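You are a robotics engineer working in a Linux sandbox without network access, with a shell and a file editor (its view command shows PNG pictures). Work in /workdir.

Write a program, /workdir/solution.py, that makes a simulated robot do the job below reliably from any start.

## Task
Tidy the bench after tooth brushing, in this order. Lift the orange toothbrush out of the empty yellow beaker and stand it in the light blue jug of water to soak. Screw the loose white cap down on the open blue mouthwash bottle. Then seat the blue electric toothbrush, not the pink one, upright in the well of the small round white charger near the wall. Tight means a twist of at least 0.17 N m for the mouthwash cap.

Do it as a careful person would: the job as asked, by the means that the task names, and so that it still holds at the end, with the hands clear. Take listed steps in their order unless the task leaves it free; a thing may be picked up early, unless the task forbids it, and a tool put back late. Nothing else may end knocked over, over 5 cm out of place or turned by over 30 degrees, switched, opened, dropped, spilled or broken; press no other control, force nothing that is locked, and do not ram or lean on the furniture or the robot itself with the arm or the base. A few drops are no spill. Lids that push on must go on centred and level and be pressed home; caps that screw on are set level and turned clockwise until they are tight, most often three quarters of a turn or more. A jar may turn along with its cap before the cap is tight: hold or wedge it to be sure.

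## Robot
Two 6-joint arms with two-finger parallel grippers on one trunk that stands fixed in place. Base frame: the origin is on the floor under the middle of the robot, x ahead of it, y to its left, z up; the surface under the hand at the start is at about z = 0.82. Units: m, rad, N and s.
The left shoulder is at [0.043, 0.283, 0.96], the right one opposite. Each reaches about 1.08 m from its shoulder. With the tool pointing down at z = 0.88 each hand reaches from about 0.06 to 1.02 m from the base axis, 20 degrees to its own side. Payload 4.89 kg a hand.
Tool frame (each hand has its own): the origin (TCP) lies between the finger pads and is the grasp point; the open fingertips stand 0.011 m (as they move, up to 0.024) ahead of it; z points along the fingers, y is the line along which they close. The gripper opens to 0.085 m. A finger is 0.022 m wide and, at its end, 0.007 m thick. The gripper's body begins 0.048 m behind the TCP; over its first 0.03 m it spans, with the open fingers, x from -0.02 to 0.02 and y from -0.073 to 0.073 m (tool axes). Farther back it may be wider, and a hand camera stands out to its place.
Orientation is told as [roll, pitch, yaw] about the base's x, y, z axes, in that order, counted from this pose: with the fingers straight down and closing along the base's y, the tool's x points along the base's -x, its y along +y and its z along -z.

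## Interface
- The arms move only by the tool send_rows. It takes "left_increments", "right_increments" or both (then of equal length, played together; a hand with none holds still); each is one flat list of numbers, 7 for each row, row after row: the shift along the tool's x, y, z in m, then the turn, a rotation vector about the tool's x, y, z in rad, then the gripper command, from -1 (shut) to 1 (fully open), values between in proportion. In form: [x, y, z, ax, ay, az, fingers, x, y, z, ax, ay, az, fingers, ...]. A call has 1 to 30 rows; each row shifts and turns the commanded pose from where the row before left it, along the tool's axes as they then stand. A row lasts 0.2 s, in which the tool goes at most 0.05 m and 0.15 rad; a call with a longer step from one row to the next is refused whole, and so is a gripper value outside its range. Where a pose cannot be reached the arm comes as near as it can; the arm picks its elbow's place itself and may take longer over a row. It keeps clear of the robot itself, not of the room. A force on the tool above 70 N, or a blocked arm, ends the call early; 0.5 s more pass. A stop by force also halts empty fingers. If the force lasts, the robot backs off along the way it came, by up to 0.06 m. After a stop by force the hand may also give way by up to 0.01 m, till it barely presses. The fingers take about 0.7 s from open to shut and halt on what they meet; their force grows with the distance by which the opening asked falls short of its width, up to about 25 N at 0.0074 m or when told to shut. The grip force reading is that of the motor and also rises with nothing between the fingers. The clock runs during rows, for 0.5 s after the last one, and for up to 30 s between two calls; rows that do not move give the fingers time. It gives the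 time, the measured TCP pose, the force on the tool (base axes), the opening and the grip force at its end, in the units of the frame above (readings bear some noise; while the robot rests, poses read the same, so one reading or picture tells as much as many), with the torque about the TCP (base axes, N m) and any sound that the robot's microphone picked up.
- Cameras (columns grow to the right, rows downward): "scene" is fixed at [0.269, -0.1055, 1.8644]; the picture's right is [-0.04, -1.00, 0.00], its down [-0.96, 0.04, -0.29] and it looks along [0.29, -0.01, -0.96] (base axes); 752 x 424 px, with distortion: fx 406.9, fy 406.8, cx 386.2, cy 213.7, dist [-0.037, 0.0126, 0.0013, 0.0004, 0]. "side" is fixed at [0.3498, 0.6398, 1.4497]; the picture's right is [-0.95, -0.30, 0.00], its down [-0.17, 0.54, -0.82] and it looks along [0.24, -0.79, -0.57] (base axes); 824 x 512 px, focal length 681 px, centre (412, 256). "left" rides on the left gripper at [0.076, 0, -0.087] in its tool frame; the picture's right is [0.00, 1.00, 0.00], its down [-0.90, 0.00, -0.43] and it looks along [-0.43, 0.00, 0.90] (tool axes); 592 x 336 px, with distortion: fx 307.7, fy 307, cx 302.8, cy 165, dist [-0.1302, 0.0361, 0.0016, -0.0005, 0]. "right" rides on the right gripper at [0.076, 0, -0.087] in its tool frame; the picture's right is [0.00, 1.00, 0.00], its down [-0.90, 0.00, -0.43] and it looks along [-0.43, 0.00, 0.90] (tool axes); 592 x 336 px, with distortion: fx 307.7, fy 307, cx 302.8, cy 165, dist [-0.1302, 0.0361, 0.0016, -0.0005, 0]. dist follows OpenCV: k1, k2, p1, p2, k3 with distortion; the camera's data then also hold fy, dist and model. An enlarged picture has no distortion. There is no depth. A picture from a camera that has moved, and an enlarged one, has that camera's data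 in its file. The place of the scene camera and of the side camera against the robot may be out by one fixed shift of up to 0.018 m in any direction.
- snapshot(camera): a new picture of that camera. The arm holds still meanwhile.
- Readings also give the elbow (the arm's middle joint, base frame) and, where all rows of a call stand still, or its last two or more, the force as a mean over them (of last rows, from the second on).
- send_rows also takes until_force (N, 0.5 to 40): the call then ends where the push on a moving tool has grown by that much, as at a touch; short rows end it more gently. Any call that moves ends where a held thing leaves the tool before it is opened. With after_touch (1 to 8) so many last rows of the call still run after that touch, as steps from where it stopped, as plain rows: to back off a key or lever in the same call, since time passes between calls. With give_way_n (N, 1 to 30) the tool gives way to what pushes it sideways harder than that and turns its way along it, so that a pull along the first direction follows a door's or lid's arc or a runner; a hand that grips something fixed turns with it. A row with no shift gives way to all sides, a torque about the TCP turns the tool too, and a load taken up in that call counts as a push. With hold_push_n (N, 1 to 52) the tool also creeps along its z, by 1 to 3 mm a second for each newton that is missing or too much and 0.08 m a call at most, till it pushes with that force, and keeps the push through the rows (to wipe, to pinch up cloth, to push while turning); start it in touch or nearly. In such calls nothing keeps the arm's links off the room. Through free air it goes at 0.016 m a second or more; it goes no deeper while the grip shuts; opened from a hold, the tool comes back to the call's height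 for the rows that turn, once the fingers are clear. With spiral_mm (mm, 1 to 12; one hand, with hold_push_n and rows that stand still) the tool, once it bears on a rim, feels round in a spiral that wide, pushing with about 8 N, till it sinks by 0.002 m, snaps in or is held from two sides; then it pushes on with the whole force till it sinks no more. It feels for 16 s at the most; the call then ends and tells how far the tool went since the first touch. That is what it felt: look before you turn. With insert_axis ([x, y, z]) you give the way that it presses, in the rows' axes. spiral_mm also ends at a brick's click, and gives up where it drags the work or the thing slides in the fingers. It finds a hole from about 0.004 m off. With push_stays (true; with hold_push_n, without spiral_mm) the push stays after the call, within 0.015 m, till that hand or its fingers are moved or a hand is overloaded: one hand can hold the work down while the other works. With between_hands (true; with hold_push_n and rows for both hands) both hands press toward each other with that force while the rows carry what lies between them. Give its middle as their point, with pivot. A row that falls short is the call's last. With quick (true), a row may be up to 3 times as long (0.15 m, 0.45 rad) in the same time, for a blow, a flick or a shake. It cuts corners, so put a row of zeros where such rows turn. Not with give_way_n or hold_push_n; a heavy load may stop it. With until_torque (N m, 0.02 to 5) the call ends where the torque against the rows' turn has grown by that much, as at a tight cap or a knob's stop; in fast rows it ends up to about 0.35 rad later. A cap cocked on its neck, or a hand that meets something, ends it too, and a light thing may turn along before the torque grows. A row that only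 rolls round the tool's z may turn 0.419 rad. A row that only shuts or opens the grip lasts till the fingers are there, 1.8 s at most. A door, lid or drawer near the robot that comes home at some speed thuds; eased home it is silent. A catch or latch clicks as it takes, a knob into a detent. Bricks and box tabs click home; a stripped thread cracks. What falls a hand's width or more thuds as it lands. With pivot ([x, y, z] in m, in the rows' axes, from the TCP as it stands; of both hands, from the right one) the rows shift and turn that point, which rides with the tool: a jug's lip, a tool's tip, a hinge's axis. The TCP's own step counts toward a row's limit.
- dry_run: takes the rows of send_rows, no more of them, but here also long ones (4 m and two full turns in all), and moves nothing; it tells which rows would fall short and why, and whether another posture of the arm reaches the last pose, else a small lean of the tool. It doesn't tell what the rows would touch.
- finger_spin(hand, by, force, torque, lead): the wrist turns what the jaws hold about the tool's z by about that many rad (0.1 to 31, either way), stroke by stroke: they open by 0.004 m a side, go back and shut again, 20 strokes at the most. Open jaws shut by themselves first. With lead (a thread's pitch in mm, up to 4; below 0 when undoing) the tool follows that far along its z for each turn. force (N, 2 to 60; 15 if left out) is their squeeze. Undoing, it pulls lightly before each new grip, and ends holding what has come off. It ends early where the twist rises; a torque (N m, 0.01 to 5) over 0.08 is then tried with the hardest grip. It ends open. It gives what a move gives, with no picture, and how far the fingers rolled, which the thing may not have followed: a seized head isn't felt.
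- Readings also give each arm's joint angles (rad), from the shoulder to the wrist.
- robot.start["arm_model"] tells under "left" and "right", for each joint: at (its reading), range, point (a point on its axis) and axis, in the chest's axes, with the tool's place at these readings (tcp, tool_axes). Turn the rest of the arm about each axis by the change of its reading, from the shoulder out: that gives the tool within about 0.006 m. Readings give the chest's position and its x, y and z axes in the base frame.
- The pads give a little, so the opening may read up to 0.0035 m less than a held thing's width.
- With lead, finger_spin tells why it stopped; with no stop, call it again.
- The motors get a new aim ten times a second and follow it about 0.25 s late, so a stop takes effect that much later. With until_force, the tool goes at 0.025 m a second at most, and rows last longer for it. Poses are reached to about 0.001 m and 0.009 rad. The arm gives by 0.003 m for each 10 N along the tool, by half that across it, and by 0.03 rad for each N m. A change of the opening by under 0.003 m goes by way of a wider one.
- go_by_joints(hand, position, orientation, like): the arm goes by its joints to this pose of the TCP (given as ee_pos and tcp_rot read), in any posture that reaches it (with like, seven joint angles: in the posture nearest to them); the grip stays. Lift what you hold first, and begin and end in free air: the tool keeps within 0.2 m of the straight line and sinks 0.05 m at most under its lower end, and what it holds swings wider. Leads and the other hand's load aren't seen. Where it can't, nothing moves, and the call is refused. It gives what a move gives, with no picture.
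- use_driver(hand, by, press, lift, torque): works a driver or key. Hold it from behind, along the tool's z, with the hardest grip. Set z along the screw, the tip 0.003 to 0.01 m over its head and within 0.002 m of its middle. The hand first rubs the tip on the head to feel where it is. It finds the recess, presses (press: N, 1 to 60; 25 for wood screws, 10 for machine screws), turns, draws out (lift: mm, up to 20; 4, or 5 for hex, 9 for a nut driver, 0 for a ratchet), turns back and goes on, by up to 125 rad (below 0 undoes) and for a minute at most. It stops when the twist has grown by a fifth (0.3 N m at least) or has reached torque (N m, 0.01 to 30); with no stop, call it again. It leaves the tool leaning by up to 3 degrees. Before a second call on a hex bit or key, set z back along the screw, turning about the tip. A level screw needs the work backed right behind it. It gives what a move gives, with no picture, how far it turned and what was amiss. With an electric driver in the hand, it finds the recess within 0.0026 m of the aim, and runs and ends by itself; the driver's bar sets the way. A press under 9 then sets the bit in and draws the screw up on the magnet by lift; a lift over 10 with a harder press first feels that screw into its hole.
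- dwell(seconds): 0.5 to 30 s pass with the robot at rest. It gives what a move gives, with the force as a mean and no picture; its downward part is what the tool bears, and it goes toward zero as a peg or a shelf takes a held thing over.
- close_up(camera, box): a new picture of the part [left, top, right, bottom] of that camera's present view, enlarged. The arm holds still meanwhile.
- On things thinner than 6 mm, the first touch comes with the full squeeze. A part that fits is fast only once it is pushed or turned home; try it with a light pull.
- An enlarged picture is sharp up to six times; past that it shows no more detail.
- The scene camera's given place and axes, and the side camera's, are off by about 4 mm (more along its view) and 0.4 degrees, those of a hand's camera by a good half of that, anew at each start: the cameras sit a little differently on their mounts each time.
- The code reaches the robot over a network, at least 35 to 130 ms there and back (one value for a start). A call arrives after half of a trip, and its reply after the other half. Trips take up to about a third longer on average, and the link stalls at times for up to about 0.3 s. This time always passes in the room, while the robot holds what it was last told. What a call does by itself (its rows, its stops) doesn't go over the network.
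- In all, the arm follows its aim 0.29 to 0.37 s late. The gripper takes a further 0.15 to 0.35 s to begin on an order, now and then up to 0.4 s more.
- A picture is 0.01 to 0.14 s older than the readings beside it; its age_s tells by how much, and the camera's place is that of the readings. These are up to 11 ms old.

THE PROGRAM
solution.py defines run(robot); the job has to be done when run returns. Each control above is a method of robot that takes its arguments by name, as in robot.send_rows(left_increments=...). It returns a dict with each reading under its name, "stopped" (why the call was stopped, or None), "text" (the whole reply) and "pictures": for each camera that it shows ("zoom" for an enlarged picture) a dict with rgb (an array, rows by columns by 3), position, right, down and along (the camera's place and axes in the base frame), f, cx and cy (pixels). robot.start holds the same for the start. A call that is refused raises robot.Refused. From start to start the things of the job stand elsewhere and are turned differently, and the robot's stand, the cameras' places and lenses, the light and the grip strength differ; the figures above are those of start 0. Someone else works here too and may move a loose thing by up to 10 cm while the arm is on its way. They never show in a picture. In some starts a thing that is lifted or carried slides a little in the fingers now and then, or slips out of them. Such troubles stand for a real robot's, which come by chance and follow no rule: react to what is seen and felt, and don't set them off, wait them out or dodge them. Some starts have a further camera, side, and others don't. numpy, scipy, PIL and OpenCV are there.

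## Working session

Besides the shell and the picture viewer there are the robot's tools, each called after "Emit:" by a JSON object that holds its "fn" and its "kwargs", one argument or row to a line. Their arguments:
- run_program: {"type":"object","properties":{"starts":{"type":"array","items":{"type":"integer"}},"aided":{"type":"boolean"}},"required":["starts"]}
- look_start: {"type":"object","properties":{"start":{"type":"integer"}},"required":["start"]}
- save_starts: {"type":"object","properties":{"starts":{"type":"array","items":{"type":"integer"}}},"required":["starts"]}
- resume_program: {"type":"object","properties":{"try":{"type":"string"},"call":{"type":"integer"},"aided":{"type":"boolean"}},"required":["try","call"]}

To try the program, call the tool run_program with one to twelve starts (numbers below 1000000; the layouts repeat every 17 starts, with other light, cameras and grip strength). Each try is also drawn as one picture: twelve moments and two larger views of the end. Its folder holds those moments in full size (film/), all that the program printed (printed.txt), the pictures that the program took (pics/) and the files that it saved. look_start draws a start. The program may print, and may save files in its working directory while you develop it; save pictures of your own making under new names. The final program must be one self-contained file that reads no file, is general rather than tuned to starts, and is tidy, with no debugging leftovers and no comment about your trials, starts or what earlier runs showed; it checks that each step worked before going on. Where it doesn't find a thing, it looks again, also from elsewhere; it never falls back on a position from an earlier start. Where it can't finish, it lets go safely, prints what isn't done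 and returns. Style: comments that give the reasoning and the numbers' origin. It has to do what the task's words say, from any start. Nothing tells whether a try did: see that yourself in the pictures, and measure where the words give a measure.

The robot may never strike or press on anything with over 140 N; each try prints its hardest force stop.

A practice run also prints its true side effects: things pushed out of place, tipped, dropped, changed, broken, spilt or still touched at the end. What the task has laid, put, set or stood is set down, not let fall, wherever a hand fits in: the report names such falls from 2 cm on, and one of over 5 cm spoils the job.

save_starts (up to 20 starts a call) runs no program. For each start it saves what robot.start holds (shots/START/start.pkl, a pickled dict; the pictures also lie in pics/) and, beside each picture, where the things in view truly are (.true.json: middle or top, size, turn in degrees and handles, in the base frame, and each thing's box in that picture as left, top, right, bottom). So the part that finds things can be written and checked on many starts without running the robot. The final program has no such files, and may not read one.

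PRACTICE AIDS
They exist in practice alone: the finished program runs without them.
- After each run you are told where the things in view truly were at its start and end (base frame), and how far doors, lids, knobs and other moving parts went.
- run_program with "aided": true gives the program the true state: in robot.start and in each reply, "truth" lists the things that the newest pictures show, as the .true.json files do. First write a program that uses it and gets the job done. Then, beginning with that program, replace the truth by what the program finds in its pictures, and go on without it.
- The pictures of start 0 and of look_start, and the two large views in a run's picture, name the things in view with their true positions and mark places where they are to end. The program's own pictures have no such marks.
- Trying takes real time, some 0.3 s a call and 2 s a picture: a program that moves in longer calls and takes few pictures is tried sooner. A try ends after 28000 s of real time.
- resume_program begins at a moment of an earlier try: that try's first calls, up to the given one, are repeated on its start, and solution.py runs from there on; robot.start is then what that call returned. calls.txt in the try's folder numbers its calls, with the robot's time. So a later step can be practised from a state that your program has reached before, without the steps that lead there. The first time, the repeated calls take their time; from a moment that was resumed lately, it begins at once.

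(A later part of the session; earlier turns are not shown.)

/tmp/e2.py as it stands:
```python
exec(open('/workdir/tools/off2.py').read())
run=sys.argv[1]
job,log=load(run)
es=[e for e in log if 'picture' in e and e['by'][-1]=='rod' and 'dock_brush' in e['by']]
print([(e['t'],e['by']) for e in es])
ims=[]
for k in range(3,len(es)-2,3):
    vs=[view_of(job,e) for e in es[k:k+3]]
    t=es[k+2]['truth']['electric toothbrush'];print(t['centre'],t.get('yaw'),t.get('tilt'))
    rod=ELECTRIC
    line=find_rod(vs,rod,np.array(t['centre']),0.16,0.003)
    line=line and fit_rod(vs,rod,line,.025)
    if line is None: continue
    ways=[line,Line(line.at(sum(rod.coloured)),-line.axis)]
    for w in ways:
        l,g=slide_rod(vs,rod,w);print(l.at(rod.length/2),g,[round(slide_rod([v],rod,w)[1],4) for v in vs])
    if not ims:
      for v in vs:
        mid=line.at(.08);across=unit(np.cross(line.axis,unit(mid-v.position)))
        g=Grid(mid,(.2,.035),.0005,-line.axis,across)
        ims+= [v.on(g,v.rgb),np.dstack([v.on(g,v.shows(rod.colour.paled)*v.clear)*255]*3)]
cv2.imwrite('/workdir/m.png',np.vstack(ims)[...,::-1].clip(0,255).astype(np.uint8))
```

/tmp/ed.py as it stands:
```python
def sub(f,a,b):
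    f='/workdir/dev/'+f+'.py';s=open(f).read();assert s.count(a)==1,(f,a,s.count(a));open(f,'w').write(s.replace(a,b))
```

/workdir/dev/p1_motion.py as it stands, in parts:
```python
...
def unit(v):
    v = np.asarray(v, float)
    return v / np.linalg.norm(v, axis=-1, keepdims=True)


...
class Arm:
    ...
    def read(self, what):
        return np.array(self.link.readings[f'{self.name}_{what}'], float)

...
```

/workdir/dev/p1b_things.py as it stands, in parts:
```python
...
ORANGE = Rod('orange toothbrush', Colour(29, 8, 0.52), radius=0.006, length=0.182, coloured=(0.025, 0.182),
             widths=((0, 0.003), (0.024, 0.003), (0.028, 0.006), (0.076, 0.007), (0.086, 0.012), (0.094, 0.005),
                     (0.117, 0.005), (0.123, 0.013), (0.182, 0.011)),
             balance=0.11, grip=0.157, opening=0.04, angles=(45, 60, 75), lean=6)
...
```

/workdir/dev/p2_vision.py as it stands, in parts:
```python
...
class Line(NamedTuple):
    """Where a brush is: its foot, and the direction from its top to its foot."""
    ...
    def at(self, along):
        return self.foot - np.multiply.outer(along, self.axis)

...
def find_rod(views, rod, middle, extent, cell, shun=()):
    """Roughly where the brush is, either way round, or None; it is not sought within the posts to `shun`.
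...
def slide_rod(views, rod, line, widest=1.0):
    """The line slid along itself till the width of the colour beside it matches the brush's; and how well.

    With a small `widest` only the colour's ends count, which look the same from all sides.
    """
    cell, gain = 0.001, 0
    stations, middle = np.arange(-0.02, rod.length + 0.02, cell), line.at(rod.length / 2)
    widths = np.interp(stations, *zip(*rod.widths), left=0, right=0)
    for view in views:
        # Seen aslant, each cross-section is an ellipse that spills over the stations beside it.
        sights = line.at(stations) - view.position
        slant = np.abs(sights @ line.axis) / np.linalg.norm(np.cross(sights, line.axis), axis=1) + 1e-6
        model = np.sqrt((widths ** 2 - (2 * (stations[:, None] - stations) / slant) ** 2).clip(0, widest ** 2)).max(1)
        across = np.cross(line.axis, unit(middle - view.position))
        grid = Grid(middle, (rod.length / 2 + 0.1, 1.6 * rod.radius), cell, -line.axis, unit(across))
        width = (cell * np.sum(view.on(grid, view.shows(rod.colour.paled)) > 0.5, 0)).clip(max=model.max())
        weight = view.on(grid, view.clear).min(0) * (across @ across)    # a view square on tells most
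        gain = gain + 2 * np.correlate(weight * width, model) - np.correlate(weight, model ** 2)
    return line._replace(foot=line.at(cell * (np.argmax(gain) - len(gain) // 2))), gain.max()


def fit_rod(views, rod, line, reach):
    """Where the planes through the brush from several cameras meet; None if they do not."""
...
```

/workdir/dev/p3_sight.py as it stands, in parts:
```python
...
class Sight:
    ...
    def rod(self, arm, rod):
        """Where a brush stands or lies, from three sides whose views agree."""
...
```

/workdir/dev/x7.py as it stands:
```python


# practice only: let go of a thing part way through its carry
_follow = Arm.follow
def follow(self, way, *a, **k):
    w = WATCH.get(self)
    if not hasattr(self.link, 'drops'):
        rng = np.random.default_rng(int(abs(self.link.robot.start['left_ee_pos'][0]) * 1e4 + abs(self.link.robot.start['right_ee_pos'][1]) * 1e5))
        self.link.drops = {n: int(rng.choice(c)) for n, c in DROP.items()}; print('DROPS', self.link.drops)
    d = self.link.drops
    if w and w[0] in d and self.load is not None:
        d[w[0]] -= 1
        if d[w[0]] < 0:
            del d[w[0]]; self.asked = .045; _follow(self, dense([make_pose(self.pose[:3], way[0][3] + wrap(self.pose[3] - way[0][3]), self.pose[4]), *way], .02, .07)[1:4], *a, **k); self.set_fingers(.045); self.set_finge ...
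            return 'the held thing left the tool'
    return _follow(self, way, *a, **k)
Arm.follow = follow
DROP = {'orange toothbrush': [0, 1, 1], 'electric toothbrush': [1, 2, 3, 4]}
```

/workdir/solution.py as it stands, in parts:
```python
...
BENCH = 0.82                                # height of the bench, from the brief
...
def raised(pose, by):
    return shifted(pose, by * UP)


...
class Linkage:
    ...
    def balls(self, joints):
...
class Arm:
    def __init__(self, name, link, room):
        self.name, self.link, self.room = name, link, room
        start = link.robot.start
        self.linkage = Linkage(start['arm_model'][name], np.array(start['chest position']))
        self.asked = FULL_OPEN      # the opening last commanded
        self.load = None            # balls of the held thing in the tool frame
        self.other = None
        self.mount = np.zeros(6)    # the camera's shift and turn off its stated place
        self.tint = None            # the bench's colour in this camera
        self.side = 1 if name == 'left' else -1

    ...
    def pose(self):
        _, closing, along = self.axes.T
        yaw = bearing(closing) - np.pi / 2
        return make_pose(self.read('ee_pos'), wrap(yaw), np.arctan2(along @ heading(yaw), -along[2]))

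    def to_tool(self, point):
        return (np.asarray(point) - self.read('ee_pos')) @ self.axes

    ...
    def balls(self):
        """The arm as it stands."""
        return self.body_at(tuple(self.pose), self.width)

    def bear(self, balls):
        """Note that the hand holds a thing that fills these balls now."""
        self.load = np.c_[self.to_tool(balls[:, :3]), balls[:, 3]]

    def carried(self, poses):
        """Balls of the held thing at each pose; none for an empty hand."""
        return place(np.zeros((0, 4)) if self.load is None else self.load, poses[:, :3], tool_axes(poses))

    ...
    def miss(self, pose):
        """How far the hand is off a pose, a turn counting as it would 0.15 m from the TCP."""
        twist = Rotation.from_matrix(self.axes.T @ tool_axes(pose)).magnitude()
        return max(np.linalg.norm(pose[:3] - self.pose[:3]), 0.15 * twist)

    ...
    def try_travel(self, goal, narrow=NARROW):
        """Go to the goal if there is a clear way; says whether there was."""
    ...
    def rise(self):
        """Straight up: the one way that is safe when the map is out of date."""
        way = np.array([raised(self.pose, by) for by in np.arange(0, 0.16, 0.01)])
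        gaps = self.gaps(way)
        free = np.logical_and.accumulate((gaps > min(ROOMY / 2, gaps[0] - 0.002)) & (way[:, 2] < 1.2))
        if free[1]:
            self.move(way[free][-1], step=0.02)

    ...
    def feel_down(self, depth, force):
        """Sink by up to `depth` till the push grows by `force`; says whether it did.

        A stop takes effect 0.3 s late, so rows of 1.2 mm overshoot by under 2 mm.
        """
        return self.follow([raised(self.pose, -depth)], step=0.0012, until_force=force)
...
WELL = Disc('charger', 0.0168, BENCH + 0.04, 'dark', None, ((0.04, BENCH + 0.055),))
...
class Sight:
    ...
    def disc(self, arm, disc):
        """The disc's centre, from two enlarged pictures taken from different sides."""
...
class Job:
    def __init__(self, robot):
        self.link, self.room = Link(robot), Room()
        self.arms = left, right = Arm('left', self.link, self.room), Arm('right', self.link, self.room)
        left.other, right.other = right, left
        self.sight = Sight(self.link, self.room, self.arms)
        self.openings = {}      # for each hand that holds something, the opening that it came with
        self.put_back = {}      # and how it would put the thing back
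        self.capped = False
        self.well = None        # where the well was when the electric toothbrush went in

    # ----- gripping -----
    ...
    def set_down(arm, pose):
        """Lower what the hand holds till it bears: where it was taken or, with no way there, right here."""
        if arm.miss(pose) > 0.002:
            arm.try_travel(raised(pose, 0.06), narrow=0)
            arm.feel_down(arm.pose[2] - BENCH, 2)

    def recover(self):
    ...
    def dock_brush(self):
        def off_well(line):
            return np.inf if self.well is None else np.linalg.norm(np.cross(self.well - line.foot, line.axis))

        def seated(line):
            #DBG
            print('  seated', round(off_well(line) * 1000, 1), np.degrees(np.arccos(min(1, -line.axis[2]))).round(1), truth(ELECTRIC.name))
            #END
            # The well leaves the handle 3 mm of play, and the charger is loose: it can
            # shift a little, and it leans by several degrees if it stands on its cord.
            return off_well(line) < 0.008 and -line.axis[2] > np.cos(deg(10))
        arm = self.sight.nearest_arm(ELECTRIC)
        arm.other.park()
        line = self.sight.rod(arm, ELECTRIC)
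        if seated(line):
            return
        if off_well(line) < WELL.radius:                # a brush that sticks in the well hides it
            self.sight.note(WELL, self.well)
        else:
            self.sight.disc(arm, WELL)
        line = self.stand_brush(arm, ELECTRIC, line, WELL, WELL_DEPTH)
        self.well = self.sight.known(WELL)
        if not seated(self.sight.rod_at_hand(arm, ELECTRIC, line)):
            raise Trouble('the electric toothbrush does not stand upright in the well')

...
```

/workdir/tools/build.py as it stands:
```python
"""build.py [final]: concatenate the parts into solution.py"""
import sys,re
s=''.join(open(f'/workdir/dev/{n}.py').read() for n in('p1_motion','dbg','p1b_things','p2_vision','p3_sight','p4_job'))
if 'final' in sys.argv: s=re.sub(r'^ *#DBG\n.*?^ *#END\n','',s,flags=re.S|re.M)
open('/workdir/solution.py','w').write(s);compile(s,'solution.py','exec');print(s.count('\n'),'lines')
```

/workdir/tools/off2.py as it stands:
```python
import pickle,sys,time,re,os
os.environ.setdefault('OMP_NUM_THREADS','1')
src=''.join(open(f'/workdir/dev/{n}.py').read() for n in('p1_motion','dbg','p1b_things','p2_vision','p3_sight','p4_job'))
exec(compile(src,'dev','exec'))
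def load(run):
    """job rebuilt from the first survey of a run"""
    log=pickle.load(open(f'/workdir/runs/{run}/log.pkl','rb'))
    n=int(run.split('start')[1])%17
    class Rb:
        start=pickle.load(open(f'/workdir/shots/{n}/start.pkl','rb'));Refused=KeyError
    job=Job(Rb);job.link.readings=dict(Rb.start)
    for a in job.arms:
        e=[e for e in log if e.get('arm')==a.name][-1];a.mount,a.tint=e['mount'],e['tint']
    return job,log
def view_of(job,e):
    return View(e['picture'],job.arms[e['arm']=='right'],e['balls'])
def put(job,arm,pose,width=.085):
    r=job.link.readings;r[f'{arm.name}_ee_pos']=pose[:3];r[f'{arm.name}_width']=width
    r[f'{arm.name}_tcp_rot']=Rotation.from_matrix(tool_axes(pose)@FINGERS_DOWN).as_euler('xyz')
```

View /workdir/m.png

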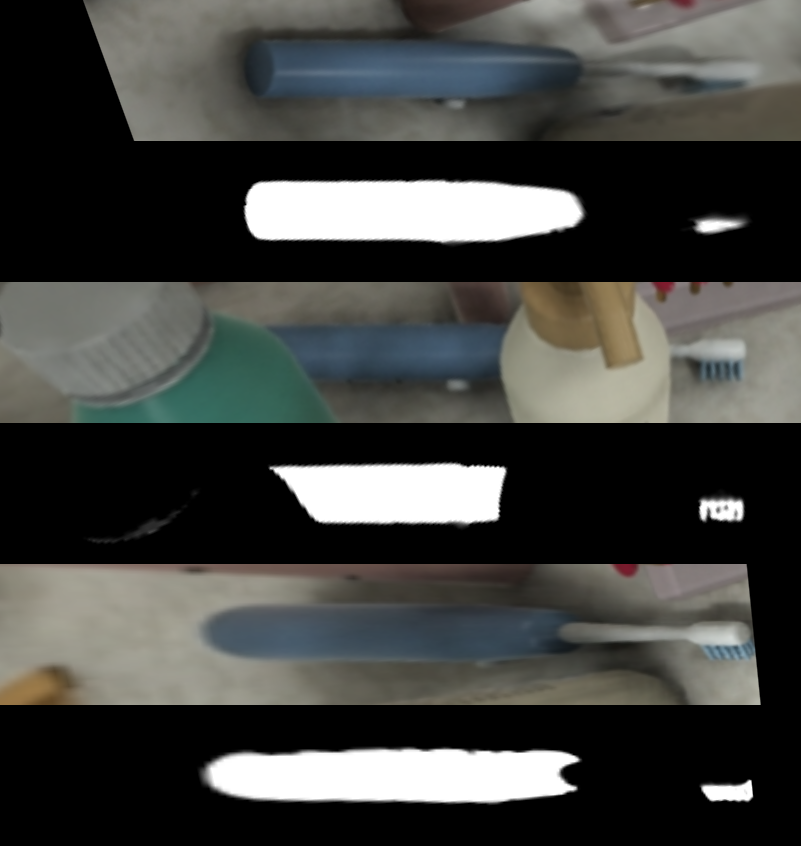

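```bash
cd /workdir; cat > /tmp/p.py <<'EOF'
exec(open('/tmp/ed.py').read())
sub('p2_vision','''        across = np.cross(line.axis, unit(middle - view.position))
''','''        across = np.cross(line.axis, unit(line.at(np.mean(rod.coloured)) - view.position))
''')
EOF
python3 /tmp/p.py; python3 /tmp/e2.py 022_start19 | grep -v "mid_plane\|  rod"| tail -n +2;  python3 /tmp/e2.py 022_start17 | grep -v "mid_plane\|  rod" | tail -n +2; cat > /tmp/e3.py <<'EOF'
exec(open('/workdir/tools/off2.py').read())
import io,contextlib,glob
for d in sorted(glob.glob('/workdir/runs/02[0-9]_start*')):
    run=d.split('/')[-1]
    if not os.path.exists(d+'/log.pkl'): continue
    job,log=load(run)
    es=[e for e in log if 'picture' in e and e['by'][-1]=='rod' and 'dock_brush' not in e['by']]
    for k in range(0,len(es)-2):
        if es[k+2]['t']-es[k]['t']>30: continue
        vs=[view_of(job,e) for e in es[k:k+3]]
        t=es[k+2]['truth']['toothbrush'];rod=ORANGE
        with contextlib.redirect_stdout(io.StringIO()):
            line=find_rod(vs,rod,np.array(t['centre']),0.16,0.003)
            line=line and fit_rod(vs,rod,line,.025)
        if line is None: continue
        r=[slide_rod(vs,rod,w) for w in [line,Line(line.at(sum(rod.coloured)),-line.axis)]]
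        r.sort(key=lambda x:np.linalg.norm(x[0].at(rod.length/2)-t['centre']))
        print(run,t['centre'],t.get('tilt'),[(round(np.linalg.norm(l.at(rod.length/2)-t['centre']),3),round(g*1000,1)) for l,g in r])
EOF
python3 /tmp/e3.py | sed 's/np.float64//g'
```

```text
[0.729, 0.181, 0.835] -17.0 90
     fit_rod rank 2 of 3 miss 0.5
[0.7289 0.1818 0.8359] 0.14316375184995436 [np.float64(0.0744), np.float64(0.0467), np.float64(0.0222)]
[0.7566 0.2737 0.837 ] 0.14026960608457023 [np.float64(0.0737), np.float64(0.0457), np.float64(0.0214)]
[0.982, 0.199, 0.853] 40.0 81
     fit_rod rank 2 of 3 miss 1.8
[1.06   0.1546 0.8424] 0.13576180861398668 [np.float64(0.0133), np.float64(0.0102), np.float64(0.1136)]
[0.9822 0.1979 0.8559] 0.13907693025096382 [np.float64(0.0109), np.float64(0.0104), np.float64(0.119)]
[0.982, 0.199, 0.853] 40.0 81
     fit_rod rank 2 of 3 miss 0.4
[1.0596 0.1544 0.8417] 0.06360810735070785 [np.float64(0.0455), np.float64(0.0119), np.float64(0.011)]
[0.9811 0.1983 0.8554] 0.06517614569342442 [np.float64(0.0472), np.float64(0.0093), np.float64(0.0111)]
[0.666, 0.074, 0.835] -21.0 90
     fit_rod rank 2 of 3 miss 0.7
[0.6667 0.0781 0.8374] 0.11767578827714434 [np.float64(0.0562), np.float64(0.0677), np.float64(-0.0041)]
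[0.7053 0.1768 0.8354] 0.1117878186467498 [np.float64(0.0549), np.float64(0.0684), np.float64(-0.0053)]
[0.666, 0.074, 0.835] -21.0 90
     fit_rod rank 2 of 3 miss 0.2
[0.6671 0.0746 0.8375] 0.19920459006223756 [np.float64(0.0511), np.float64(0.0649), np.float64(0.0832)]
[0.7008 0.1655 0.8366] 0.19155503056106166 [np.float64(0.0499), np.float64(0.063), np.float64(0.079)]
[0.666, 0.074, 0.835] -21.0 90
     fit_rod rank 1 of 3 miss 3.0
020_start18 [0.45, -0.122, 0.918] 0 [((0.005), (26.8)), ((0.029), (18.8))]
020_start23 [0.45, -0.072, 0.918] 0 [((0.003), (25.1)), ((0.03), (17.6))]
020_start26 [0.5, -0.072, 0.918] 0 [((0.005), (38.0)), ((0.03), (27.8))]
020_start28 [0.45, -0.072, 0.918] 0 [((0.006), (27.6)), ((0.03), (22.2))]
020_start32 [0.5, -0.072, 0.918] 0 [((0.004), (34.1)), ((0.029), (24.5))]
020_start33 [0.5, -0.122, 0.918] 0 [((0.005), (36.0)), ((0.03), (25.8))]
020_start33 [0.425, -0.077, 0.826] 90 [((0.004), (38.9)), ((0.036), (27.2))]
021_start17 [0.45, -0.072, 0.918] 0 [((0.007), (32.1)), ((0.026), (23.7))]
021_start17 [0.39, -0.087, 0.826] 90 [((0.004), (30.5)), ((0.005), (38.3))]
021_start19 [0.5, -0.022, 0.918] 0 [((0.004), (35.0)), ((0.029), (27.6))]
021_start19 [0.524, -0.022, 0.909] 174 [((0.006), (45.6)), ((0.006), (49.4))]
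021_start21 [0.5, -0.122, 0.918] 0 [((0.006), (34.9)), ((0.031), (26.1))]
021_start21 [0.417, -0.075, 0.826] 92 [((0.005), (38.0)), ((0.047), (27.8))]
021_start21 [0.43, -0.133, 0.826] 92 [((0.005), (33.7)), ((0.029), (25.3))]
021_start21 [0.432, -0.205, 0.826] 92 [((0.004), (28.2)), ((0.029), (21.4))]
021_start24 [0.5, -0.072, 0.918] 0 [((0.005), (33.5)), ((0.029), (24.5))]
021_start24 [0.5, -0.071, 0.918] 0 [((0.004), (33.2)), ((0.029), (24.0))]
021_start27 [0.45, -0.072, 0.918] 0 [((0.004), (33.1)), ((0.03), (24.4))]
021_start27 [0.39, -0.08, 0.825] 177 [((0.004), (36.5)), ((0.061), (27.9))]
021_start27 [0.39, -0.079, 0.825] 177 [((0.004), (36.8)), ((0.062), (28.3))]
021_start27 [0.392, -0.077, 0.825] 177 [((0.004), (42.1)), ((0.063), (32.2))]
021_start33 [0.5, -0.122, 0.918] 0 [((0.004), (36.4)), ((0.03), (26.3))]
021_start33 [0.513, -0.126, 0.909] 176 [((0.005), (39.0)), ((0.005), (45.0))]
022_start17 [0.45, -0.072, 0.918] 0 [((0.005), (25.1)), ((0.029), (18.0))]
022_start17 [0.519, -0.068, 0.827] 0 [((0.002), (20.4)), ((0.119), (11.1))]
022_start19 [0.5, -0.022, 0.918] 0 [((0.005), (34.8)), ((0.029), (26.3))]
022_start19 [0.492, -0.021, 0.918] 0 [((0.005), (31.8)), ((0.03), (23.8))]
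022_start21 [0.5, -0.122, 0.918] 0 [((0.005), (37.1)), ((0.03), (26.6))]
022_start21 [0.487, -0.11, 0.91] 177 [((0.004), (37.8)), ((0.005), (42.9))]
022_start24 [0.5, -0.072, 0.918] 0 [((0.004), (33.6)), ((0.029), (24.4))]
022_start24 [0.5, -0.072, 0.918] 0 [((0.004), (30.9)), ((0.03), (22.4))]
022_start27 [0.45, -0.072, 0.918] 0 [((0.005), (37.9)), ((0.029), (28.0))]
022_start27 [0.331, -0.079, 0.826] 90 [((0.004), (41.1)), ((0.028), (30.5))]
022_start27 [0.429, -0.165, 0.826] 90 [((0.004), (30.0)), ((0.029), (22.9))]
022_start30 [0.45, -0.072, 0.918] 0 [((0.004), (37.4)), ((0.029), (27.4))]
022_start30 [0.349, -0.029, 0.825] 177 [((0.004), (42.9)), ((0.004), (48.7))]
```

```bash
cd /workdir; cat > /tmp/p.py <<'EOF'
exec(open('/tmp/ed.py').read())
sub('p1_motion','''        self.load = None            # balls of the held thing in the tool frame
''','''        self.load = None            # balls of the held thing in the tool frame
        self.gauge = 0.0            # its width between the pads when they were noted
''')
sub('p1_motion','''        self.load = np.c_[self.to_tool(balls[:, :3]), balls[:, 3]]
''','''        self.load, self.gauge = np.c_[self.to_tool(balls[:, :3]), balls[:, 3]], self.width
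''')
sub('p4_job','''        if arm.miss(pose) > 0.002:
            arm.try_travel(raised(pose, 0.06), narrow=0)
            arm.feel_down(arm.pose[2] - BENCH, 2)
''','''        # A brush that has slid down to its head hangs 0.1 m lower, unless it already stands on something.
        hang = 0.1 if arm.width < arm.gauge - 0.005 else 0
        if arm.miss(pose) < 0.002 or hang and arm.feel_down(0.008, 2):
            return
        if hang:
            arm.rise()
            arm.bear(arm.carried(raised(arm.pose, -hang)[None])[0])
        arm.try_travel(raised(pose, hang + 0.06), narrow=0)
        arm.feel_down(arm.pose[2] - BENCH, 2)
''')
sub('p4_job','''            self.sight.disc(arm, WELL)
''','''            self.well = self.sight.disc(arm, WELL)
''')
sub('p4_job','''        self.well = None        # where the well was when the electric toothbrush went in
''','''        self.well = None        # where the well was last seen; a brush in it hides it
''')
sub('p4_job','''        if off_well(line) < WELL.radius:                # a brush that sticks in the well hides it
''','''        if off_well(line) < WELL.radius:                # it sticks in the well
''')
EOF
python3 /tmp/p.py; sed -i "s/^DROP = .*/DROP = {'electric toothbrush': [1, 2, 3, 4]}/" dev/x7.py; python3 tools/build.py && cat dev/x7.py >> solution.py
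```

```text
2003 lines
```

Emit:
{"fn": "run_program", "kwargs": {
  "starts": [21,19,24,30,20,22,25,26],
  "aided": true
}}

```text
start 21: the program ran to its end; ended at 632 s after 463 calls; force stops 0; side effects: none; picture: runs/023_start21/film.png
truly, at the start (base frame, m): toothbrush middle [0.5, -0.122, 0.918], turned -90.0 degrees; mouthwash bottle middle [0.511, 0.353, 0.874], turned -131.0 degrees; electric toothbrush middle [0.77, 0.15, 0.941], turned -90.0 degrees; toothbrush charger well top [0.859, 0.125, 0.834], turned -67.0 degrees; mouthwash cap middle [0.655, 0.17, 0.982], turned -90.0 degrees; beaker middle [0.5, -0.12, 0.865], turned -90.0 degrees; nail polish cap middle [0.65, -0.1, 0.858], turned -90.0 degrees; hand soap pump middle [0.654, 0.05, 0.975], slid to -0.0 (shut 0.0, open 0.012); mouthwash bottle middle [0.655, 0.17, 0.904], turned -90.0 degrees; nail polish bottle middle [0.65, -0.1, 0.837], turned -90.0 degrees; wax pot middle [0.69, -0.272, 0.864], turned -110.0 degrees; hand soap bottle middle [0.665, 0.05, 0.886], turned -90.0 degrees; toothbrush key middle [0.753, 0.15, 0.92], slid to -0.0 (shut 0.0, open 0.003); gel nail tip middle [0.74, -0.083, 0.849], turned -90.0 degrees; mouthwash cap middle [0.47, 0.03, 0.829], turned -90.0 degrees; gel nail tip middle [0.74, -0.064, 0.849], turned -90.0 degrees
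truly, at the end (base frame, m): toothbrush middle [0.417, -0.44, 0.909], turned -134.0 degrees; mouthwash bottle middle [0.511, 0.351, 0.874], turned -131.0 degrees; electric toothbrush middle [0.86, 0.125, 0.955], turned -57.0 degrees; toothbrush charger well top [0.859, 0.125, 0.834], turned -67.0 degrees; water jug middle [0.422, -0.459, 0.895], turned -55.0 degrees; mouthwash cap middle [0.511, 0.351, 0.923], turned 6.0 degrees
truly, parts that move: hand soap pump slides from 0 (shut) to 12 (open) mm: -0 at the start, -0 to -0 on the way, -0 at the end; toothbrush key slides from 0 (shut) to 3 (open) mm: -0 at the start, -0 to -0 on the way, -0 at the end; nail lamp key slides from 0 (shut) to 3 (open) mm: -0 at the start, -0 to -0 on the way, -0 at the end; makeup mirror head turns from 0 (shut) to 35 (open) degrees: -0 at the start, -0 to -0 on the way, -0 at the end; wax warmer dial turns from 0 (shut) to 180 (open) degrees: 0 at the start, 0 to 0 on the way, 0 at the end; straightener arm turns from -9 (shut) to 0 (open) degrees: -9 at the start, -9 to -9 on the way, -9 at the end; steamer nozzle turns from 0 (shut) to 45 (open) degrees: -0 at the start, -0 to -0 on the way, -0 at the end; steamer switch turns from -9 (shut) to 9 (open) degrees: -9 at the start, -9 to -9 on the way, -9 at the end
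DROPS {'electric toothbrush': 4}
DONE soak_brush 224.9 48
  SLID cap [ 1.1 -0.3  5.4] t 318.6 w 0.0296 ([0.468, 0.232, 0.961], -93.0, 0)
DONE cap_bottle 397.6 58
  SLID electric toothbrush [57.9  0.5 54.4] t 489.8 w 0.0112 ([0.86, 0.125, 0.956], -57.0, 0)
DROPPED electric toothbrush [ 0.8576  0.1298  1.0575 -1.1569  0.815 ]
Trouble in seating the electric toothbrush in its charger: the left arm did not arrive: the held thing left th
DONE dock_brush 624.2 110
The bench is tidy.

start 19: the program ran to its end; ended at 984 s after 747 calls; force stops 0; side effects: ebrush1 tipped; picture: runs/023_start19/film.png
truly, at the start (base frame, m): toothbrush middle [0.5, -0.022, 0.918], turned -90.0 degrees; mouthwash bottle middle [0.594, 0.359, 0.874], turned 55.0 degrees; electric toothbrush middle [0.77, 0.25, 0.941], turned -90.0 degrees; toothbrush charger well top [0.899, 0.222, 0.834], turned -71.0 degrees; mouthwash cap middle [0.655, 0.27, 0.982], turned -90.0 degrees; water jug middle [0.382, -0.09, 0.895], turned 109.0 degrees; beaker middle [0.5, -0.02, 0.865], turned -90.0 degrees; mouthwash bottle middle [0.655, 0.27, 0.904], turned -90.0 degrees; hand soap pump middle [0.654, 0.15, 0.975], slid to -0.0 (shut 0.0, open 0.012); nail polish cap middle [0.65, 0.0, 0.858], turned -90.0 degrees; folded glasses middle [0.65, 0.62, 0.841], turned -85.0 degrees; toothbrush key middle [0.753, 0.25, 0.92], slid to -0.0 (shut 0.0, open 0.003); nail polish bottle middle [0.65, 0.0, 0.837], turned -90.0 degrees; mouthwash cap middle [0.47, 0.13, 0.829], turned -90.0 degrees; wax pot middle [0.69, -0.172, 0.864], turned -110.0 degrees; comb middle [0.765, 0.51, 0.822], turned -82.0 degrees
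truly, at the end (base frame, m): toothbrush middle [0.394, -0.102, 0.909], turned -134.0 degrees; jug top [0.387, -0.105, 0.824], turned 109.0 degrees; mouthwash bottle middle [0.593, 0.362, 0.874], turned 56.0 degrees; electric toothbrush middle [0.939, 0.172, 0.835], turned -85.0 degrees; toothbrush charger well top [0.9, 0.223, 0.834], turned -71.0 degrees; mouthwash cap middle [0.593, 0.362, 0.923], turned 8.0 degrees
truly, parts that move: hand soap pump slides from 0 (shut) to 12 (open) mm: -0 at the start, -0 to -0 on the way, -0 at the end; toothbrush key slides from 0 (shut) to 3 (open) mm: -0 at the start, -0 to -0 on the way, -0 at the end; sun cream flip lid turns from 0 (shut) to 150 (open) degrees: -0 at the start, -0 to -0 on the way, -0 at the end; baby oil flip cap turns from 0 (shut) to 150 (open) degrees: -0 at the start, -0 to -0 on the way, -0 at the end; nail lamp key slides from 0 (shut) to 3 (open) mm: -0 at the start, -0 to -0 on the way, -0 at the end; makeup mirror head turns from 0 (shut) to 35 (open) degrees: -0 at the start, -0 to -0 on the way, -0 at the end; straightener arm turns from -9 (shut) to 0 (open) degrees: -9 at the start, -9 to -9 on the way, -9 at the end; sprung arm of the tongs turns from 0 (shut) to 12 (open) degrees: 12 at the start, 12 to 12 on the way, 12 at the end
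DROPS {'electric toothbrush': 3}
DONE soak_brush 211.3 48
DONE cap_bottle 383.7 55
  SLID electric toothbrush [108.4   8.1 207.7] t 468.5 w 0.0 ([0.939, 0.172, 0.835], -85.0, 90)
DROPPED electric toothbrush [ 0.8758  0.2305  1.0772 -0.8383  0.831 ]
Trouble in seating the electric toothbrush in its charger: the left arm did not arrive: the held thing left th
  SLID electric toothbrush [89.7  1.2 80.7] t 471.1 w 0.0 ([0.939, 0.172, 0.835], -85.0, 90)
Trouble in seating the electric toothbrush in its charger: there is no room to grip the electric toothbrush.
Trouble in seating the electric toothbrush in its charger: there is no room to grip the electric toothbrush.
Trouble in seating the electric toothbrush in its charger: there is no room to grip the electric toothbrush.
Not done: seating the electric toothbrush in its charger.

start 24: the program ran to its end; ended at 688 s after 477 calls; force stops 0; side effects: none; picture: runs/023_start24/film.png
truly, at the start (base frame, m): toothbrush middle [0.5, -0.072, 0.918], turned -90.0 degrees; mouthwash bottle middle [0.574, 0.277, 0.874], turned 30.0 degrees; electric toothbrush middle [0.77, 0.2, 0.941], turned -90.0 degrees; toothbrush charger well top [1.026, 0.136, 0.834], turned 101.0 degrees; mouthwash cap middle [0.655, 0.22, 0.982], turned -90.0 degrees; hand soap pump middle [0.654, 0.1, 0.975], slid to -0.0 (shut 0.0, open 0.012); mouthwash bottle middle [0.655, 0.22, 0.904], turned -90.0 degrees; beaker middle [0.5, -0.07, 0.865], turned -90.0 degrees; nail polish cap middle [0.65, -0.05, 0.858], turned -90.0 degrees; toothbrush key middle [0.753, 0.2, 0.92], slid to -0.0 (shut 0.0, open 0.003); nail polish bottle middle [0.65, -0.05, 0.837], turned -90.0 degrees; hand soap bottle middle [0.665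, 0.1, 0.886], turned -90.0 degrees; wax pot middle [0.69, -0.222, 0.864], turned -110.0 degrees; toothbrush key middle [0.753, 0.135, 0.92], slid to -0.0 (shut 0.0, open 0.003); mouthwash cap middle [0.47, 0.08, 0.829], turned -90.0 degrees; gel nail tip middle [0.74, -0.033, 0.849], turned -90.0 degrees
truly, at the end (base frame, m): toothbrush middle [0.486, -0.455, 0.909], turned -155.0 degrees; mouthwash bottle middle [0.575, 0.275, 0.874], turned 29.0 degrees; electric toothbrush middle [1.027, 0.136, 0.955], turned -1.0 degrees; water jug middle [0.467, -0.452, 0.895], turned 149.0 degrees
truly, parts that move: hand soap pump slides from 0 (shut) to 12 (open) mm: -0 at the start, -0 to -0 on the way, -0 at the end; toothbrush key slides from 0 (shut) to 3 (open) mm: -0 at the start, -0 to -0 on the way, -0 at the end; sun cream flip lid turns from 0 (shut) to 150 (open) degrees: -0 at the start, -0 to -0 on the way, -0 at the end; hand cream flip lid turns from 0 (shut) to 150 (open) degrees: -0 at the start, -0 to -0 on the way, -0 at the end; baby oil flip cap turns from 0 (shut) to 150 (open) degrees: -0 at the start, -0 to -0 on the way, -0 at the end; nail lamp key slides from 0 (shut) to 3 (open) mm: -0 at the start, -0 to -0 on the way, -0 at the end; makeup mirror head turns from 0 (shut) to 35 (open) degrees: -0 at the start, -0 to -0 on the way, -0 at the end; wax warmer dial turns from 0 (shut) to 180 (open) degrees: 0 at the start, 0 to 0 on the way, 0 at the end
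DROPS {'electric toothbrush': 1}
DONE soak_brush 226.7 53
DONE cap_bottle 399.2 58
  SLID electric toothbrush [48.5  1.  77.4] t 452.3 w 0.0 ([0.771, 0.208, 0.942], -88.0, 0)
DROPPED electric toothbrush [ 0.7743  0.238   1.0532 -1.7027  0.836 ]
Trouble in seating the electric toothbrush in its charger: the left arm did not arrive: the held thing left th
  SLID electric toothbrush [104.4  -1.   94. ] t 455.2 w 0.0 ([0.771, 0.208, 0.941], -88.0, 0)
  SLID electric toothbrush [-154.5   -0.3 -171.9] t 621.3 w 0.0264 ([0.77, 0.208, 0.942], -89.0, 0)
DONE dock_brush 674.3 115
The bench is tidy.

start 30: the program ran to its end; ended at 647 s after 467 calls; force stops 0; side effects: none; picture: runs/023_start30/film.png
truly, at the start (base frame, m): toothbrush middle [0.45, -0.072, 0.918], turned -90.0 degrees; mouthwash bottle middle [0.528, 0.195, 0.874], turned 159.0 degrees; electric toothbrush middle [0.72, 0.2, 0.941], turned -90.0 degrees; toothbrush charger well top [0.819, 0.171, 0.834], turned -163.0 degrees; mouthwash cap middle [0.605, 0.22, 0.982], turned -90.0 degrees; nail polish cap middle [0.6, -0.05, 0.858], turned -90.0 degrees; beaker middle [0.45, -0.07, 0.865], turned -90.0 degrees; hand soap pump middle [0.604, 0.1, 0.975], slid to -0.0 (shut 0.0, open 0.012); nail polish bottle middle [0.6, -0.05, 0.837], turned -90.0 degrees; wax pot middle [0.64, -0.222, 0.864], turned -110.0 degrees; mouthwash bottle middle [0.605, 0.22, 0.904], turned -90.0 degrees; gel nail tip middle [0.69, -0.033, 0.849], turned -90.0 degrees; toothbrush key middle [0.703, 0.2, 0.92], slid to -0.0 (shut 0.0, open 0.003); gel nail tip middle [0.69, -0.014, 0.849], turned -90.0 degrees; gel nail tip middle [0.69, 0.005, 0.849], turned -90.0 degrees; UV start key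 middle [0.792, 0.455, 0.865], slid to -0.0 (shut 0.0, open 0.003)
truly, at the end (base frame, m): toothbrush middle [0.397, -0.349, 0.908], turned 21.0 degrees; mouthwash bottle middle [0.527, 0.195, 0.874], turned 159.0 degrees; electric toothbrush middle [0.82, 0.172, 0.955], turned -54.0 degrees; toothbrush charger well top [0.819, 0.171, 0.834], turned -162.0 degrees; water jug middle [0.393, -0.359, 0.895], turned -141.0 degrees; folded glasses middle [0.6, 0.57, 0.841], turned -85.0 degrees; towel tongs middle [0.572, -0.605, 0.828], turned -90.0 degrees; lipstick cap middle [0.59, -0.42, 0.871], turned -90.0 degrees; sprung arm of the tongs middle [0.598, -0.62, 0.828], turned to 12.0 degrees (shut 0.0, open 12.0)
truly, parts that move: hand soap pump slides from 0 (shut) to 12 (open) mm: -0 at the start, -0 to -0 on the way, -0 at the end; toothbrush key slides from 0 (shut) to 3 (open) mm: -0 at the start, -0 to -0 on the way, -0 at the end; UV start key slides from 0 (shut) to 3 (open) mm: -0 at the start, -0 to -0 on the way, -0 at the end; sprung arm of the tongs turns from 0 (shut) to 12 (open) degrees: 12 at the start, 12 to 12 on the way, 12 at the end; sun cream flip lid turns from 0 (shut) to 150 (open) degrees: -0 at the start, -0 to -0 on the way, -0 at the end; baby oil flip cap turns from 0 (shut) to 150 (open) degrees: -0 at the start, -0 to -0 on the way, -0 at the end; hand cream flip lid turns from 0 (shut) to 150 (open) degrees: -0 at the start, -0 to -0 on the way, -0 at the end; nail lamp key slides from 0 (shut) to 3 (open) mm: -0 at the start, -0 to -0 on the way, -0 at the end
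DROPS {'electric toothbrush': 4}
DONE soak_brush 229.1 52
DONE cap_bottle 407.0 61
  SLID electric toothbrush [58.1  1.5 52.3] t 502.1 w 0.0115 ([0.818, 0.171, 0.956], -54.0, 1)
DROPPED electric toothbrush [ 0.8131  0.1774  1.0554 -1.1005  0.838 ]
Trouble in seating the electric toothbrush in its charger: the left arm did not arrive: the held thing left th
DONE dock_brush 637.1 113
The bench is tidy.

start 20: the program ran to its end; ended at 601 s after 454 calls; force stops 0; side effects: none; picture: runs/023_start20/film.png
truly, at the start (base frame, m): toothbrush middle [0.4, -0.072, 0.918], turned -90.0 degrees; mouthwash bottle middle [0.254, 0.132, 0.874], turned 116.0 degrees; electric toothbrush middle [0.67, 0.2, 0.941], turned -90.0 degrees; toothbrush charger well top [0.87, 0.169, 0.834], turned -85.0 degrees; mouthwash cap middle [0.555, 0.22, 0.982], turned -90.0 degrees; toothbrush key middle [0.653, 0.2, 0.92], slid to -0.0 (shut 0.0, open 0.003); mouthwash bottle middle [0.555, 0.22, 0.904], turned -90.0 degrees; hand soap pump middle [0.554, 0.1, 0.975], slid to -0.0 (shut 0.0, open 0.012); toothbrush key middle [0.653, 0.135, 0.92], slid to -0.0 (shut 0.0, open 0.003); steamer nozzle middle [0.861, 0.305, 1.056], turned to -0.0 degrees (shut 0.0, open 45.0); wax pot middle [0.59, -0.222, 0.864], turned -110.0 degrees; makeup mirror head middle [0.828, -0.37, 1.03], turned to -0.0 degrees (shut 0.0, open 35.0); wax warmer dial middle [0.718, -0.195, 0.857], turned to 0.0 degrees (shut 0.0, open 180.0); electric toothbrush middle [0.67, 0.135, 0.941], turned -90.0 degrees; nail polish cap middle [0.55, -0.05, 0.858], turned -90.0 degrees; face cream lid middle [0.68, -0.37, 0.866], turned -90.0 degrees
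truly, at the end (base frame, m): toothbrush middle [0.383, -0.381, 0.909], turned 11.0 degrees; jug top [0.39, -0.376, 0.824], turned 165.0 degrees; mouthwash bottle middle [0.254, 0.131, 0.874], turned 116.0 degrees; electric toothbrush middle [0.871, 0.168, 0.955], turned -4.0 degrees; toothbrush charger well top [0.87, 0.169, 0.834], turned -85.0 degrees; water jug middle [0.375, -0.372, 0.895], turned 165.0 degrees; towel tongs middle [0.522, -0.605, 0.828], turned -90.0 degrees; folded glasses middle [0.55, 0.57, 0.841], turned -85.0 degrees; lipstick cap middle [0.54, -0.42, 0.871], turned -90.0 degrees; sprung arm of the tongs middle [0.548, -0.62, 0.828], turned to 12.0 degrees (shut 0.0, open 12.0); lipstick middle [0.54, -0.42, 0.853], turned -90.0 degrees
truly, parts that move: toothbrush key slides from 0 (shut) to 3 (open) mm: -0 at the start, -0 to -0 on the way, -0 at the end; hand soap pump slides from 0 (shut) to 12 (open) mm: -0 at the start, -0 to -0 on the way, -0 at the end; steamer nozzle turns from 0 (shut) to 45 (open) degrees: -0 at the start, -0 to -0 on the way, -0 at the end; makeup mirror head turns from 0 (shut) to 35 (open) degrees: -0 at the start, -0 to -0 on the way, -0 at the end; wax warmer dial turns from 0 (shut) to 180 (open) degrees: 0 at the start, 0 to 0 on the way, 0 at the end; nail lamp key slides from 0 (shut) to 3 (open) mm: -0 at the start, -0 to -0 on the way, -0 at the end; sprung arm of the tongs turns from 0 (shut) to 12 (open) degrees: 12 at the start, 12 to 12 on the way, 12 at the end; sun cream flip lid turns from 0 (shut) to 150 (open) degrees: -0 at the start, -0 to -0 on the way, -0 at the end
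DROPS {'electric toothbrush': 4}
  SLID orange toothbrush [ 1.3 -0.7  4. ] t 166.0 w 0.0122 ([0.321, -0.208, 1.06], 110.0, 55)
DONE soak_brush 219.7 48
DONE cap_bottle 364.1 53
  SLID electric toothbrush [60.5 -0.3 56. ] t 455.5 w 0.0117 ([0.871, 0.168, 0.955], -4.0, 0)
DROPPED electric toothbrush [ 0.8657  0.1693  1.0601 -0.2138  0.829 ]
Trouble in seating the electric toothbrush in its charger: the left arm did not arrive: the held thing left th
DONE dock_brush 594.7 107
The bench is tidy.

start 22: the program ran to its end; ended at 1058 s after 754 calls; force stops 0; side effects: ebrush1 tipped; picture: runs/023_start22/film.png
truly, at the start (base frame, m): toothbrush middle [0.5, -0.072, 0.918], turned -90.0 degrees; mouthwash bottle middle [0.648, 0.367, 0.874], turned 0.0 degrees; electric toothbrush middle [0.77, 0.2, 0.941], turned -90.0 degrees; toothbrush charger well top [0.905, 0.176, 0.834], turned 143.0 degrees; mouthwash cap middle [0.655, 0.22, 0.982], turned -90.0 degrees; beaker middle [0.5, -0.07, 0.865], turned -90.0 degrees; folded glasses middle [0.65, 0.57, 0.841], turned -85.0 degrees; nail polish cap middle [0.65, -0.05, 0.858], turned -90.0 degrees; mouthwash bottle middle [0.655, 0.22, 0.904], turned -90.0 degrees; comb middle [0.765, 0.46, 0.822], turned -82.0 degrees; UV start key middle [0.842, 0.455, 0.865], slid to -0.0 (shut 0.0, open 0.003); wax pot middle [0.69, -0.222, 0.864], turned -110.0 degrees; hand soap pump middle [0.654, 0.1, 0.975], slid to -0.0 (shut 0.0, open 0.012); water jug middle [0.496, -0.413, 0.895], turned 170.0 degrees; nail polish bottle middle [0.65, -0.05, 0.837], turned -90.0 degrees; jade bangle middle [0.755, 0.59, 0.825], turned -90.0 degrees
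truly, at the end (base frame, m): toothbrush middle [0.518, -0.413, 0.909], turned -138.0 degrees; mouthwash bottle middle [0.648, 0.366, 0.874], turned 2.0 degrees; electric toothbrush middle [0.708, 0.071, 0.835], turned -9.0 degrees; toothbrush charger well top [0.905, 0.176, 0.834], turned 143.0 degrees; water jug middle [0.496, -0.413, 0.895], turned 170.0 degrees
truly, parts that move: UV start key slides from 0 (shut) to 3 (open) mm: -0 at the start, -0 to -0 on the way, -0 at the end; hand soap pump slides from 0 (shut) to 12 (open) mm: -0 at the start, -0 to -0 on the way, -0 at the end; wax warmer dial turns from 0 (shut) to 180 (open) degrees: 0 at the start, 0 to 0 on the way, 0 at the end; toothbrush key slides from 0 (shut) to 3 (open) mm: -0 at the start, -0 to -0 on the way, -0 at the end; sun cream flip lid turns from 0 (shut) to 150 (open) degrees: -0 at the start, -0 to -0 on the way, -0 at the end; hand cream flip lid turns from 0 (shut) to 150 (open) degrees: -0 at the start, -0 to -0 on the way, -0 at the end; nail lamp key slides from 0 (shut) to 3 (open) mm: -0 at the start, -0 to -0 on the way, -0 at the end; makeup mirror head turns from 0 (shut) to 35 (open) degrees: -0 at the start, -0 to -0 on the way, -0 at the end
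DROPS {'electric toothbrush': 2}
  SLID orange toothbrush [ 1.3 -0.5  4. ] t 165.9 w 0.0121 ([0.519, -0.411, 1.126], -134.0, 84)
DONE soak_brush 214.3 47
DONE cap_bottle 448.0 64
  SLID electric toothbrush [ 39.  -44.6 262.8] t 529.0 w 0.0 ([0.708, 0.071, 0.835], -9.0, 90)
DROPPED electric toothbrush [ 0.7742  0.2381  1.064  -1.7055  0.838 ]
Trouble in seating the electric toothbrush in its charger: the left arm did not arrive: the held thing left th
  SLID electric toothbrush [97.7  3.  86.8] t 531.6 w 0.0 ([0.708, 0.071, 0.835], -9.0, 90)
Trouble in seating the electric toothbrush in its charger: there is no room to grip the electric toothbrush.
Trouble in seating the electric toothbrush in its charger: there is no room to grip the electric toothbrush.
Trouble in seating the electric toothbrush in its charger: there is no room to grip the electric toothbrush.
Not done: seating the electric toothbrush in its charger.

start 25: the program ran to its end; ended at 826 s after 629 calls; force stops 0; side effects: none; picture: runs/023_start25/film.png
truly, at the start (base frame, m): toothbrush middle [0.45, -0.022, 0.918], turned -90.0 degrees; mouthwash bottle middle [0.358, 0.179, 0.874], turned 93.0 degrees; electric toothbrush middle [0.72, 0.25, 0.941], turned -90.0 degrees; toothbrush charger well top [0.85, 0.227, 0.834], turned 176.0 degrees; mouthwash cap middle [0.605, 0.27, 0.982], turned -90.0 degrees; toothbrush key middle [0.703, 0.25, 0.92], slid to -0.0 (shut 0.0, open 0.003); mouthwash bottle middle [0.605, 0.27, 0.904], turned -90.0 degrees; steamer nozzle middle [0.911, 0.355, 1.056], turned to -0.0 degrees (shut 0.0, open 45.0); hand soap pump middle [0.604, 0.15, 0.975], slid to -0.0 (shut 0.0, open 0.012); wax pot middle [0.64, -0.172, 0.864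], turned -110.0 degrees; toothbrush key middle [0.703, 0.185, 0.92], slid to -0.0 (shut 0.0, open 0.003); nail polish cap middle [0.6, 0.0, 0.858], turned -90.0 degrees; beaker middle [0.45, -0.02, 0.865], turned -90.0 degrees; makeup sponge middle [0.605, -0.3, 0.834]; steamer switch middle [0.781, 0.36, 0.836], turned to -9.0 degrees (shut -9.0, open 9.0); lipstick cap middle [0.59, -0.37, 0.871], turned -90.0 degrees
truly, at the end (base frame, m): toothbrush middle [0.424, -0.415, 0.909], turned -123.0 degrees; mouthwash bottle middle [0.361, 0.179, 0.874], turned 95.0 degrees; electric toothbrush middle [0.852, 0.228, 0.955], turned 4.0 degrees; toothbrush charger well top [0.85, 0.227, 0.834], turned 176.0 degrees; water jug middle [0.402, -0.414, 0.895], turned 157.0 degrees; folded glasses middle [0.6, 0.62, 0.841], turned -85.0 degrees; towel tongs middle [0.572, -0.555, 0.828], turned -90.0 degrees; sprung arm of the tongs middle [0.598, -0.57, 0.828], turned to 12.0 degrees (shut 0.0, open 12.0)
truly, parts that move: toothbrush key slides from 0 (shut) to 3 (open) mm: -0 at the start, -0 to -0 on the way, -0 at the end; steamer nozzle turns from 0 (shut) to 45 (open) degrees: -0 at the start, -0 to -0 on the way, -0 at the end; hand soap pump slides from 0 (shut) to 12 (open) mm: -0 at the start, -0 to -0 on the way, -0 at the end; steamer switch turns from -9 (shut) to 9 (open) degrees: -9 at the start, -9 to -9 on the way, -9 at the end; wax warmer dial turns from 0 (shut) to 180 (open) degrees: 0 at the start, 0 to 0 on the way, 0 at the end; sprung arm of the tongs turns from 0 (shut) to 12 (open) degrees: 12 at the start, 12 to 12 on the way, 12 at the end; nail lamp key slides from 0 (shut) to 3 (open) mm: -0 at the start, -0 to -0 on the way, -0 at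 the end; sun cream flip lid turns from 0 (shut) to 150 (open) degrees: -0 at the start, -0 to -0 on the way, -0 at the end
DROPS {'electric toothbrush': 3}
DONE soak_brush 221.9 52
DONE cap_bottle 372.4 58
  SLID electric toothbrush [111.  -26.9  42.4] t 453.9 w 0.0 ([0.78, 0.24, 0.941], -36.0, 0)
DROPPED electric toothbrush [ 0.8253  0.236   1.0751 -0.7345  0.839 ]
Trouble in seating the electric toothbrush in its charger: the left arm did not arrive: the held thing left th
  SLID electric toothbrush [91.8 -1.8 81.5] t 456.4 w 0.0 ([0.78, 0.24, 0.941], -36.0, 0)
Trouble in seating the electric toothbrush in its charger: there is no clear way for the left arm.
  SLID electric toothbrush [-203.4   29.2 -125.4] t 767.6 w 0.0263 ([0.779, 0.24, 0.942], -36.0, 0)
DONE dock_brush 812.9 160
The bench is tidy.

start 26: the program ran to its end; ended at 649 s after 452 calls; force stops 0; side effects: none; picture: runs/023_start26/film.png
truly, at the start (base frame, m): toothbrush middle [0.5, -0.072, 0.918], turned -90.0 degrees; jug top [0.477, -0.501, 0.824], turned -43.0 degrees; mouthwash bottle middle [0.46, 0.249, 0.874], turned 67.0 degrees; electric toothbrush middle [0.77, 0.2, 0.941], turned -90.0 degrees; toothbrush charger well top [0.925, 0.175, 0.834], turned -90.0 degrees; mouthwash cap middle [0.655, 0.22, 0.982], turned -90.0 degrees; beaker middle [0.5, -0.07, 0.865], turned -90.0 degrees; nail polish cap middle [0.65, -0.05, 0.858], turned -90.0 degrees; hand soap pump middle [0.654, 0.1, 0.975], slid to -0.0 (shut 0.0, open 0.012); nail polish bottle middle [0.65, -0.05, 0.837], turned -90.0 degrees; mouthwash bottle middle [0.655, 0.22, 0.904], turned -90.0 degrees; wax pot middle [0.69, -0.222, 0.864], turned -110.0 degrees; gel nail tip middle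 [0.74, -0.033, 0.849], turned -90.0 degrees; hand soap bottle middle [0.665, 0.1, 0.886], turned -90.0 degrees; gel nail tip middle [0.74, -0.014, 0.849], turned -90.0 degrees; gel nail tip middle [0.74, 0.005, 0.849], turned -90.0 degrees
truly, at the end (base frame, m): toothbrush middle [0.486, -0.499, 0.909], turned -140.0 degrees; mouthwash bottle middle [0.46, 0.248, 0.874], turned 68.0 degrees; electric toothbrush middle [0.925, 0.174, 0.955], turned -27.0 degrees; toothbrush charger well top [0.925, 0.175, 0.834], turned -90.0 degrees; water jug middle [0.489, -0.512, 0.895], turned -42.0 degrees
truly, parts that move: hand soap pump slides from 0 (shut) to 12 (open) mm: -0 at the start, -0 to -0 on the way, -0 at the end; toothbrush key slides from 0 (shut) to 3 (open) mm: -0 at the start, -0 to -0 on the way, -0 at the end; sun cream flip lid turns from 0 (shut) to 150 (open) degrees: -0 at the start, -0 to -0 on the way, -0 at the end; hand cream flip lid turns from 0 (shut) to 150 (open) degrees: -0 at the start, -0 to -0 on the way, -0 at the end; baby oil flip cap turns from 0 (shut) to 150 (open) degrees: -0 at the start, -0 to -0 on the way, -0 at the end; nail lamp key slides from 0 (shut) to 3 (open) mm: -0 at the start, -0 to -0 on the way, -0 at the end; makeup mirror head turns from 0 (shut) to 35 (open) degrees: -0 at the start, -0 to -0 on the way, -0 at the end; wax warmer dial turns from 0 (shut) to 180 (open) degrees: 0 at the start, 0 to 0 on the way, 0 at the end
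DROPS {'electric toothbrush': 4}
DONE soak_brush 231.1 51
DONE cap_bottle 376.6 56
  SLID electric toothbrush [57.7 -2.  53.3] t 493.2 w 0.0117 ([0.926, 0.175, 0.956], -27.0, 1)
DROPPED electric toothbrush [ 0.9199  0.1791  1.0552 -0.4118  0.841 ]
Trouble in seating the electric toothbrush in its charger: the left arm did not arrive: the held thing left th
DONE dock_brush 638.0 112
The bench is tidy.
```

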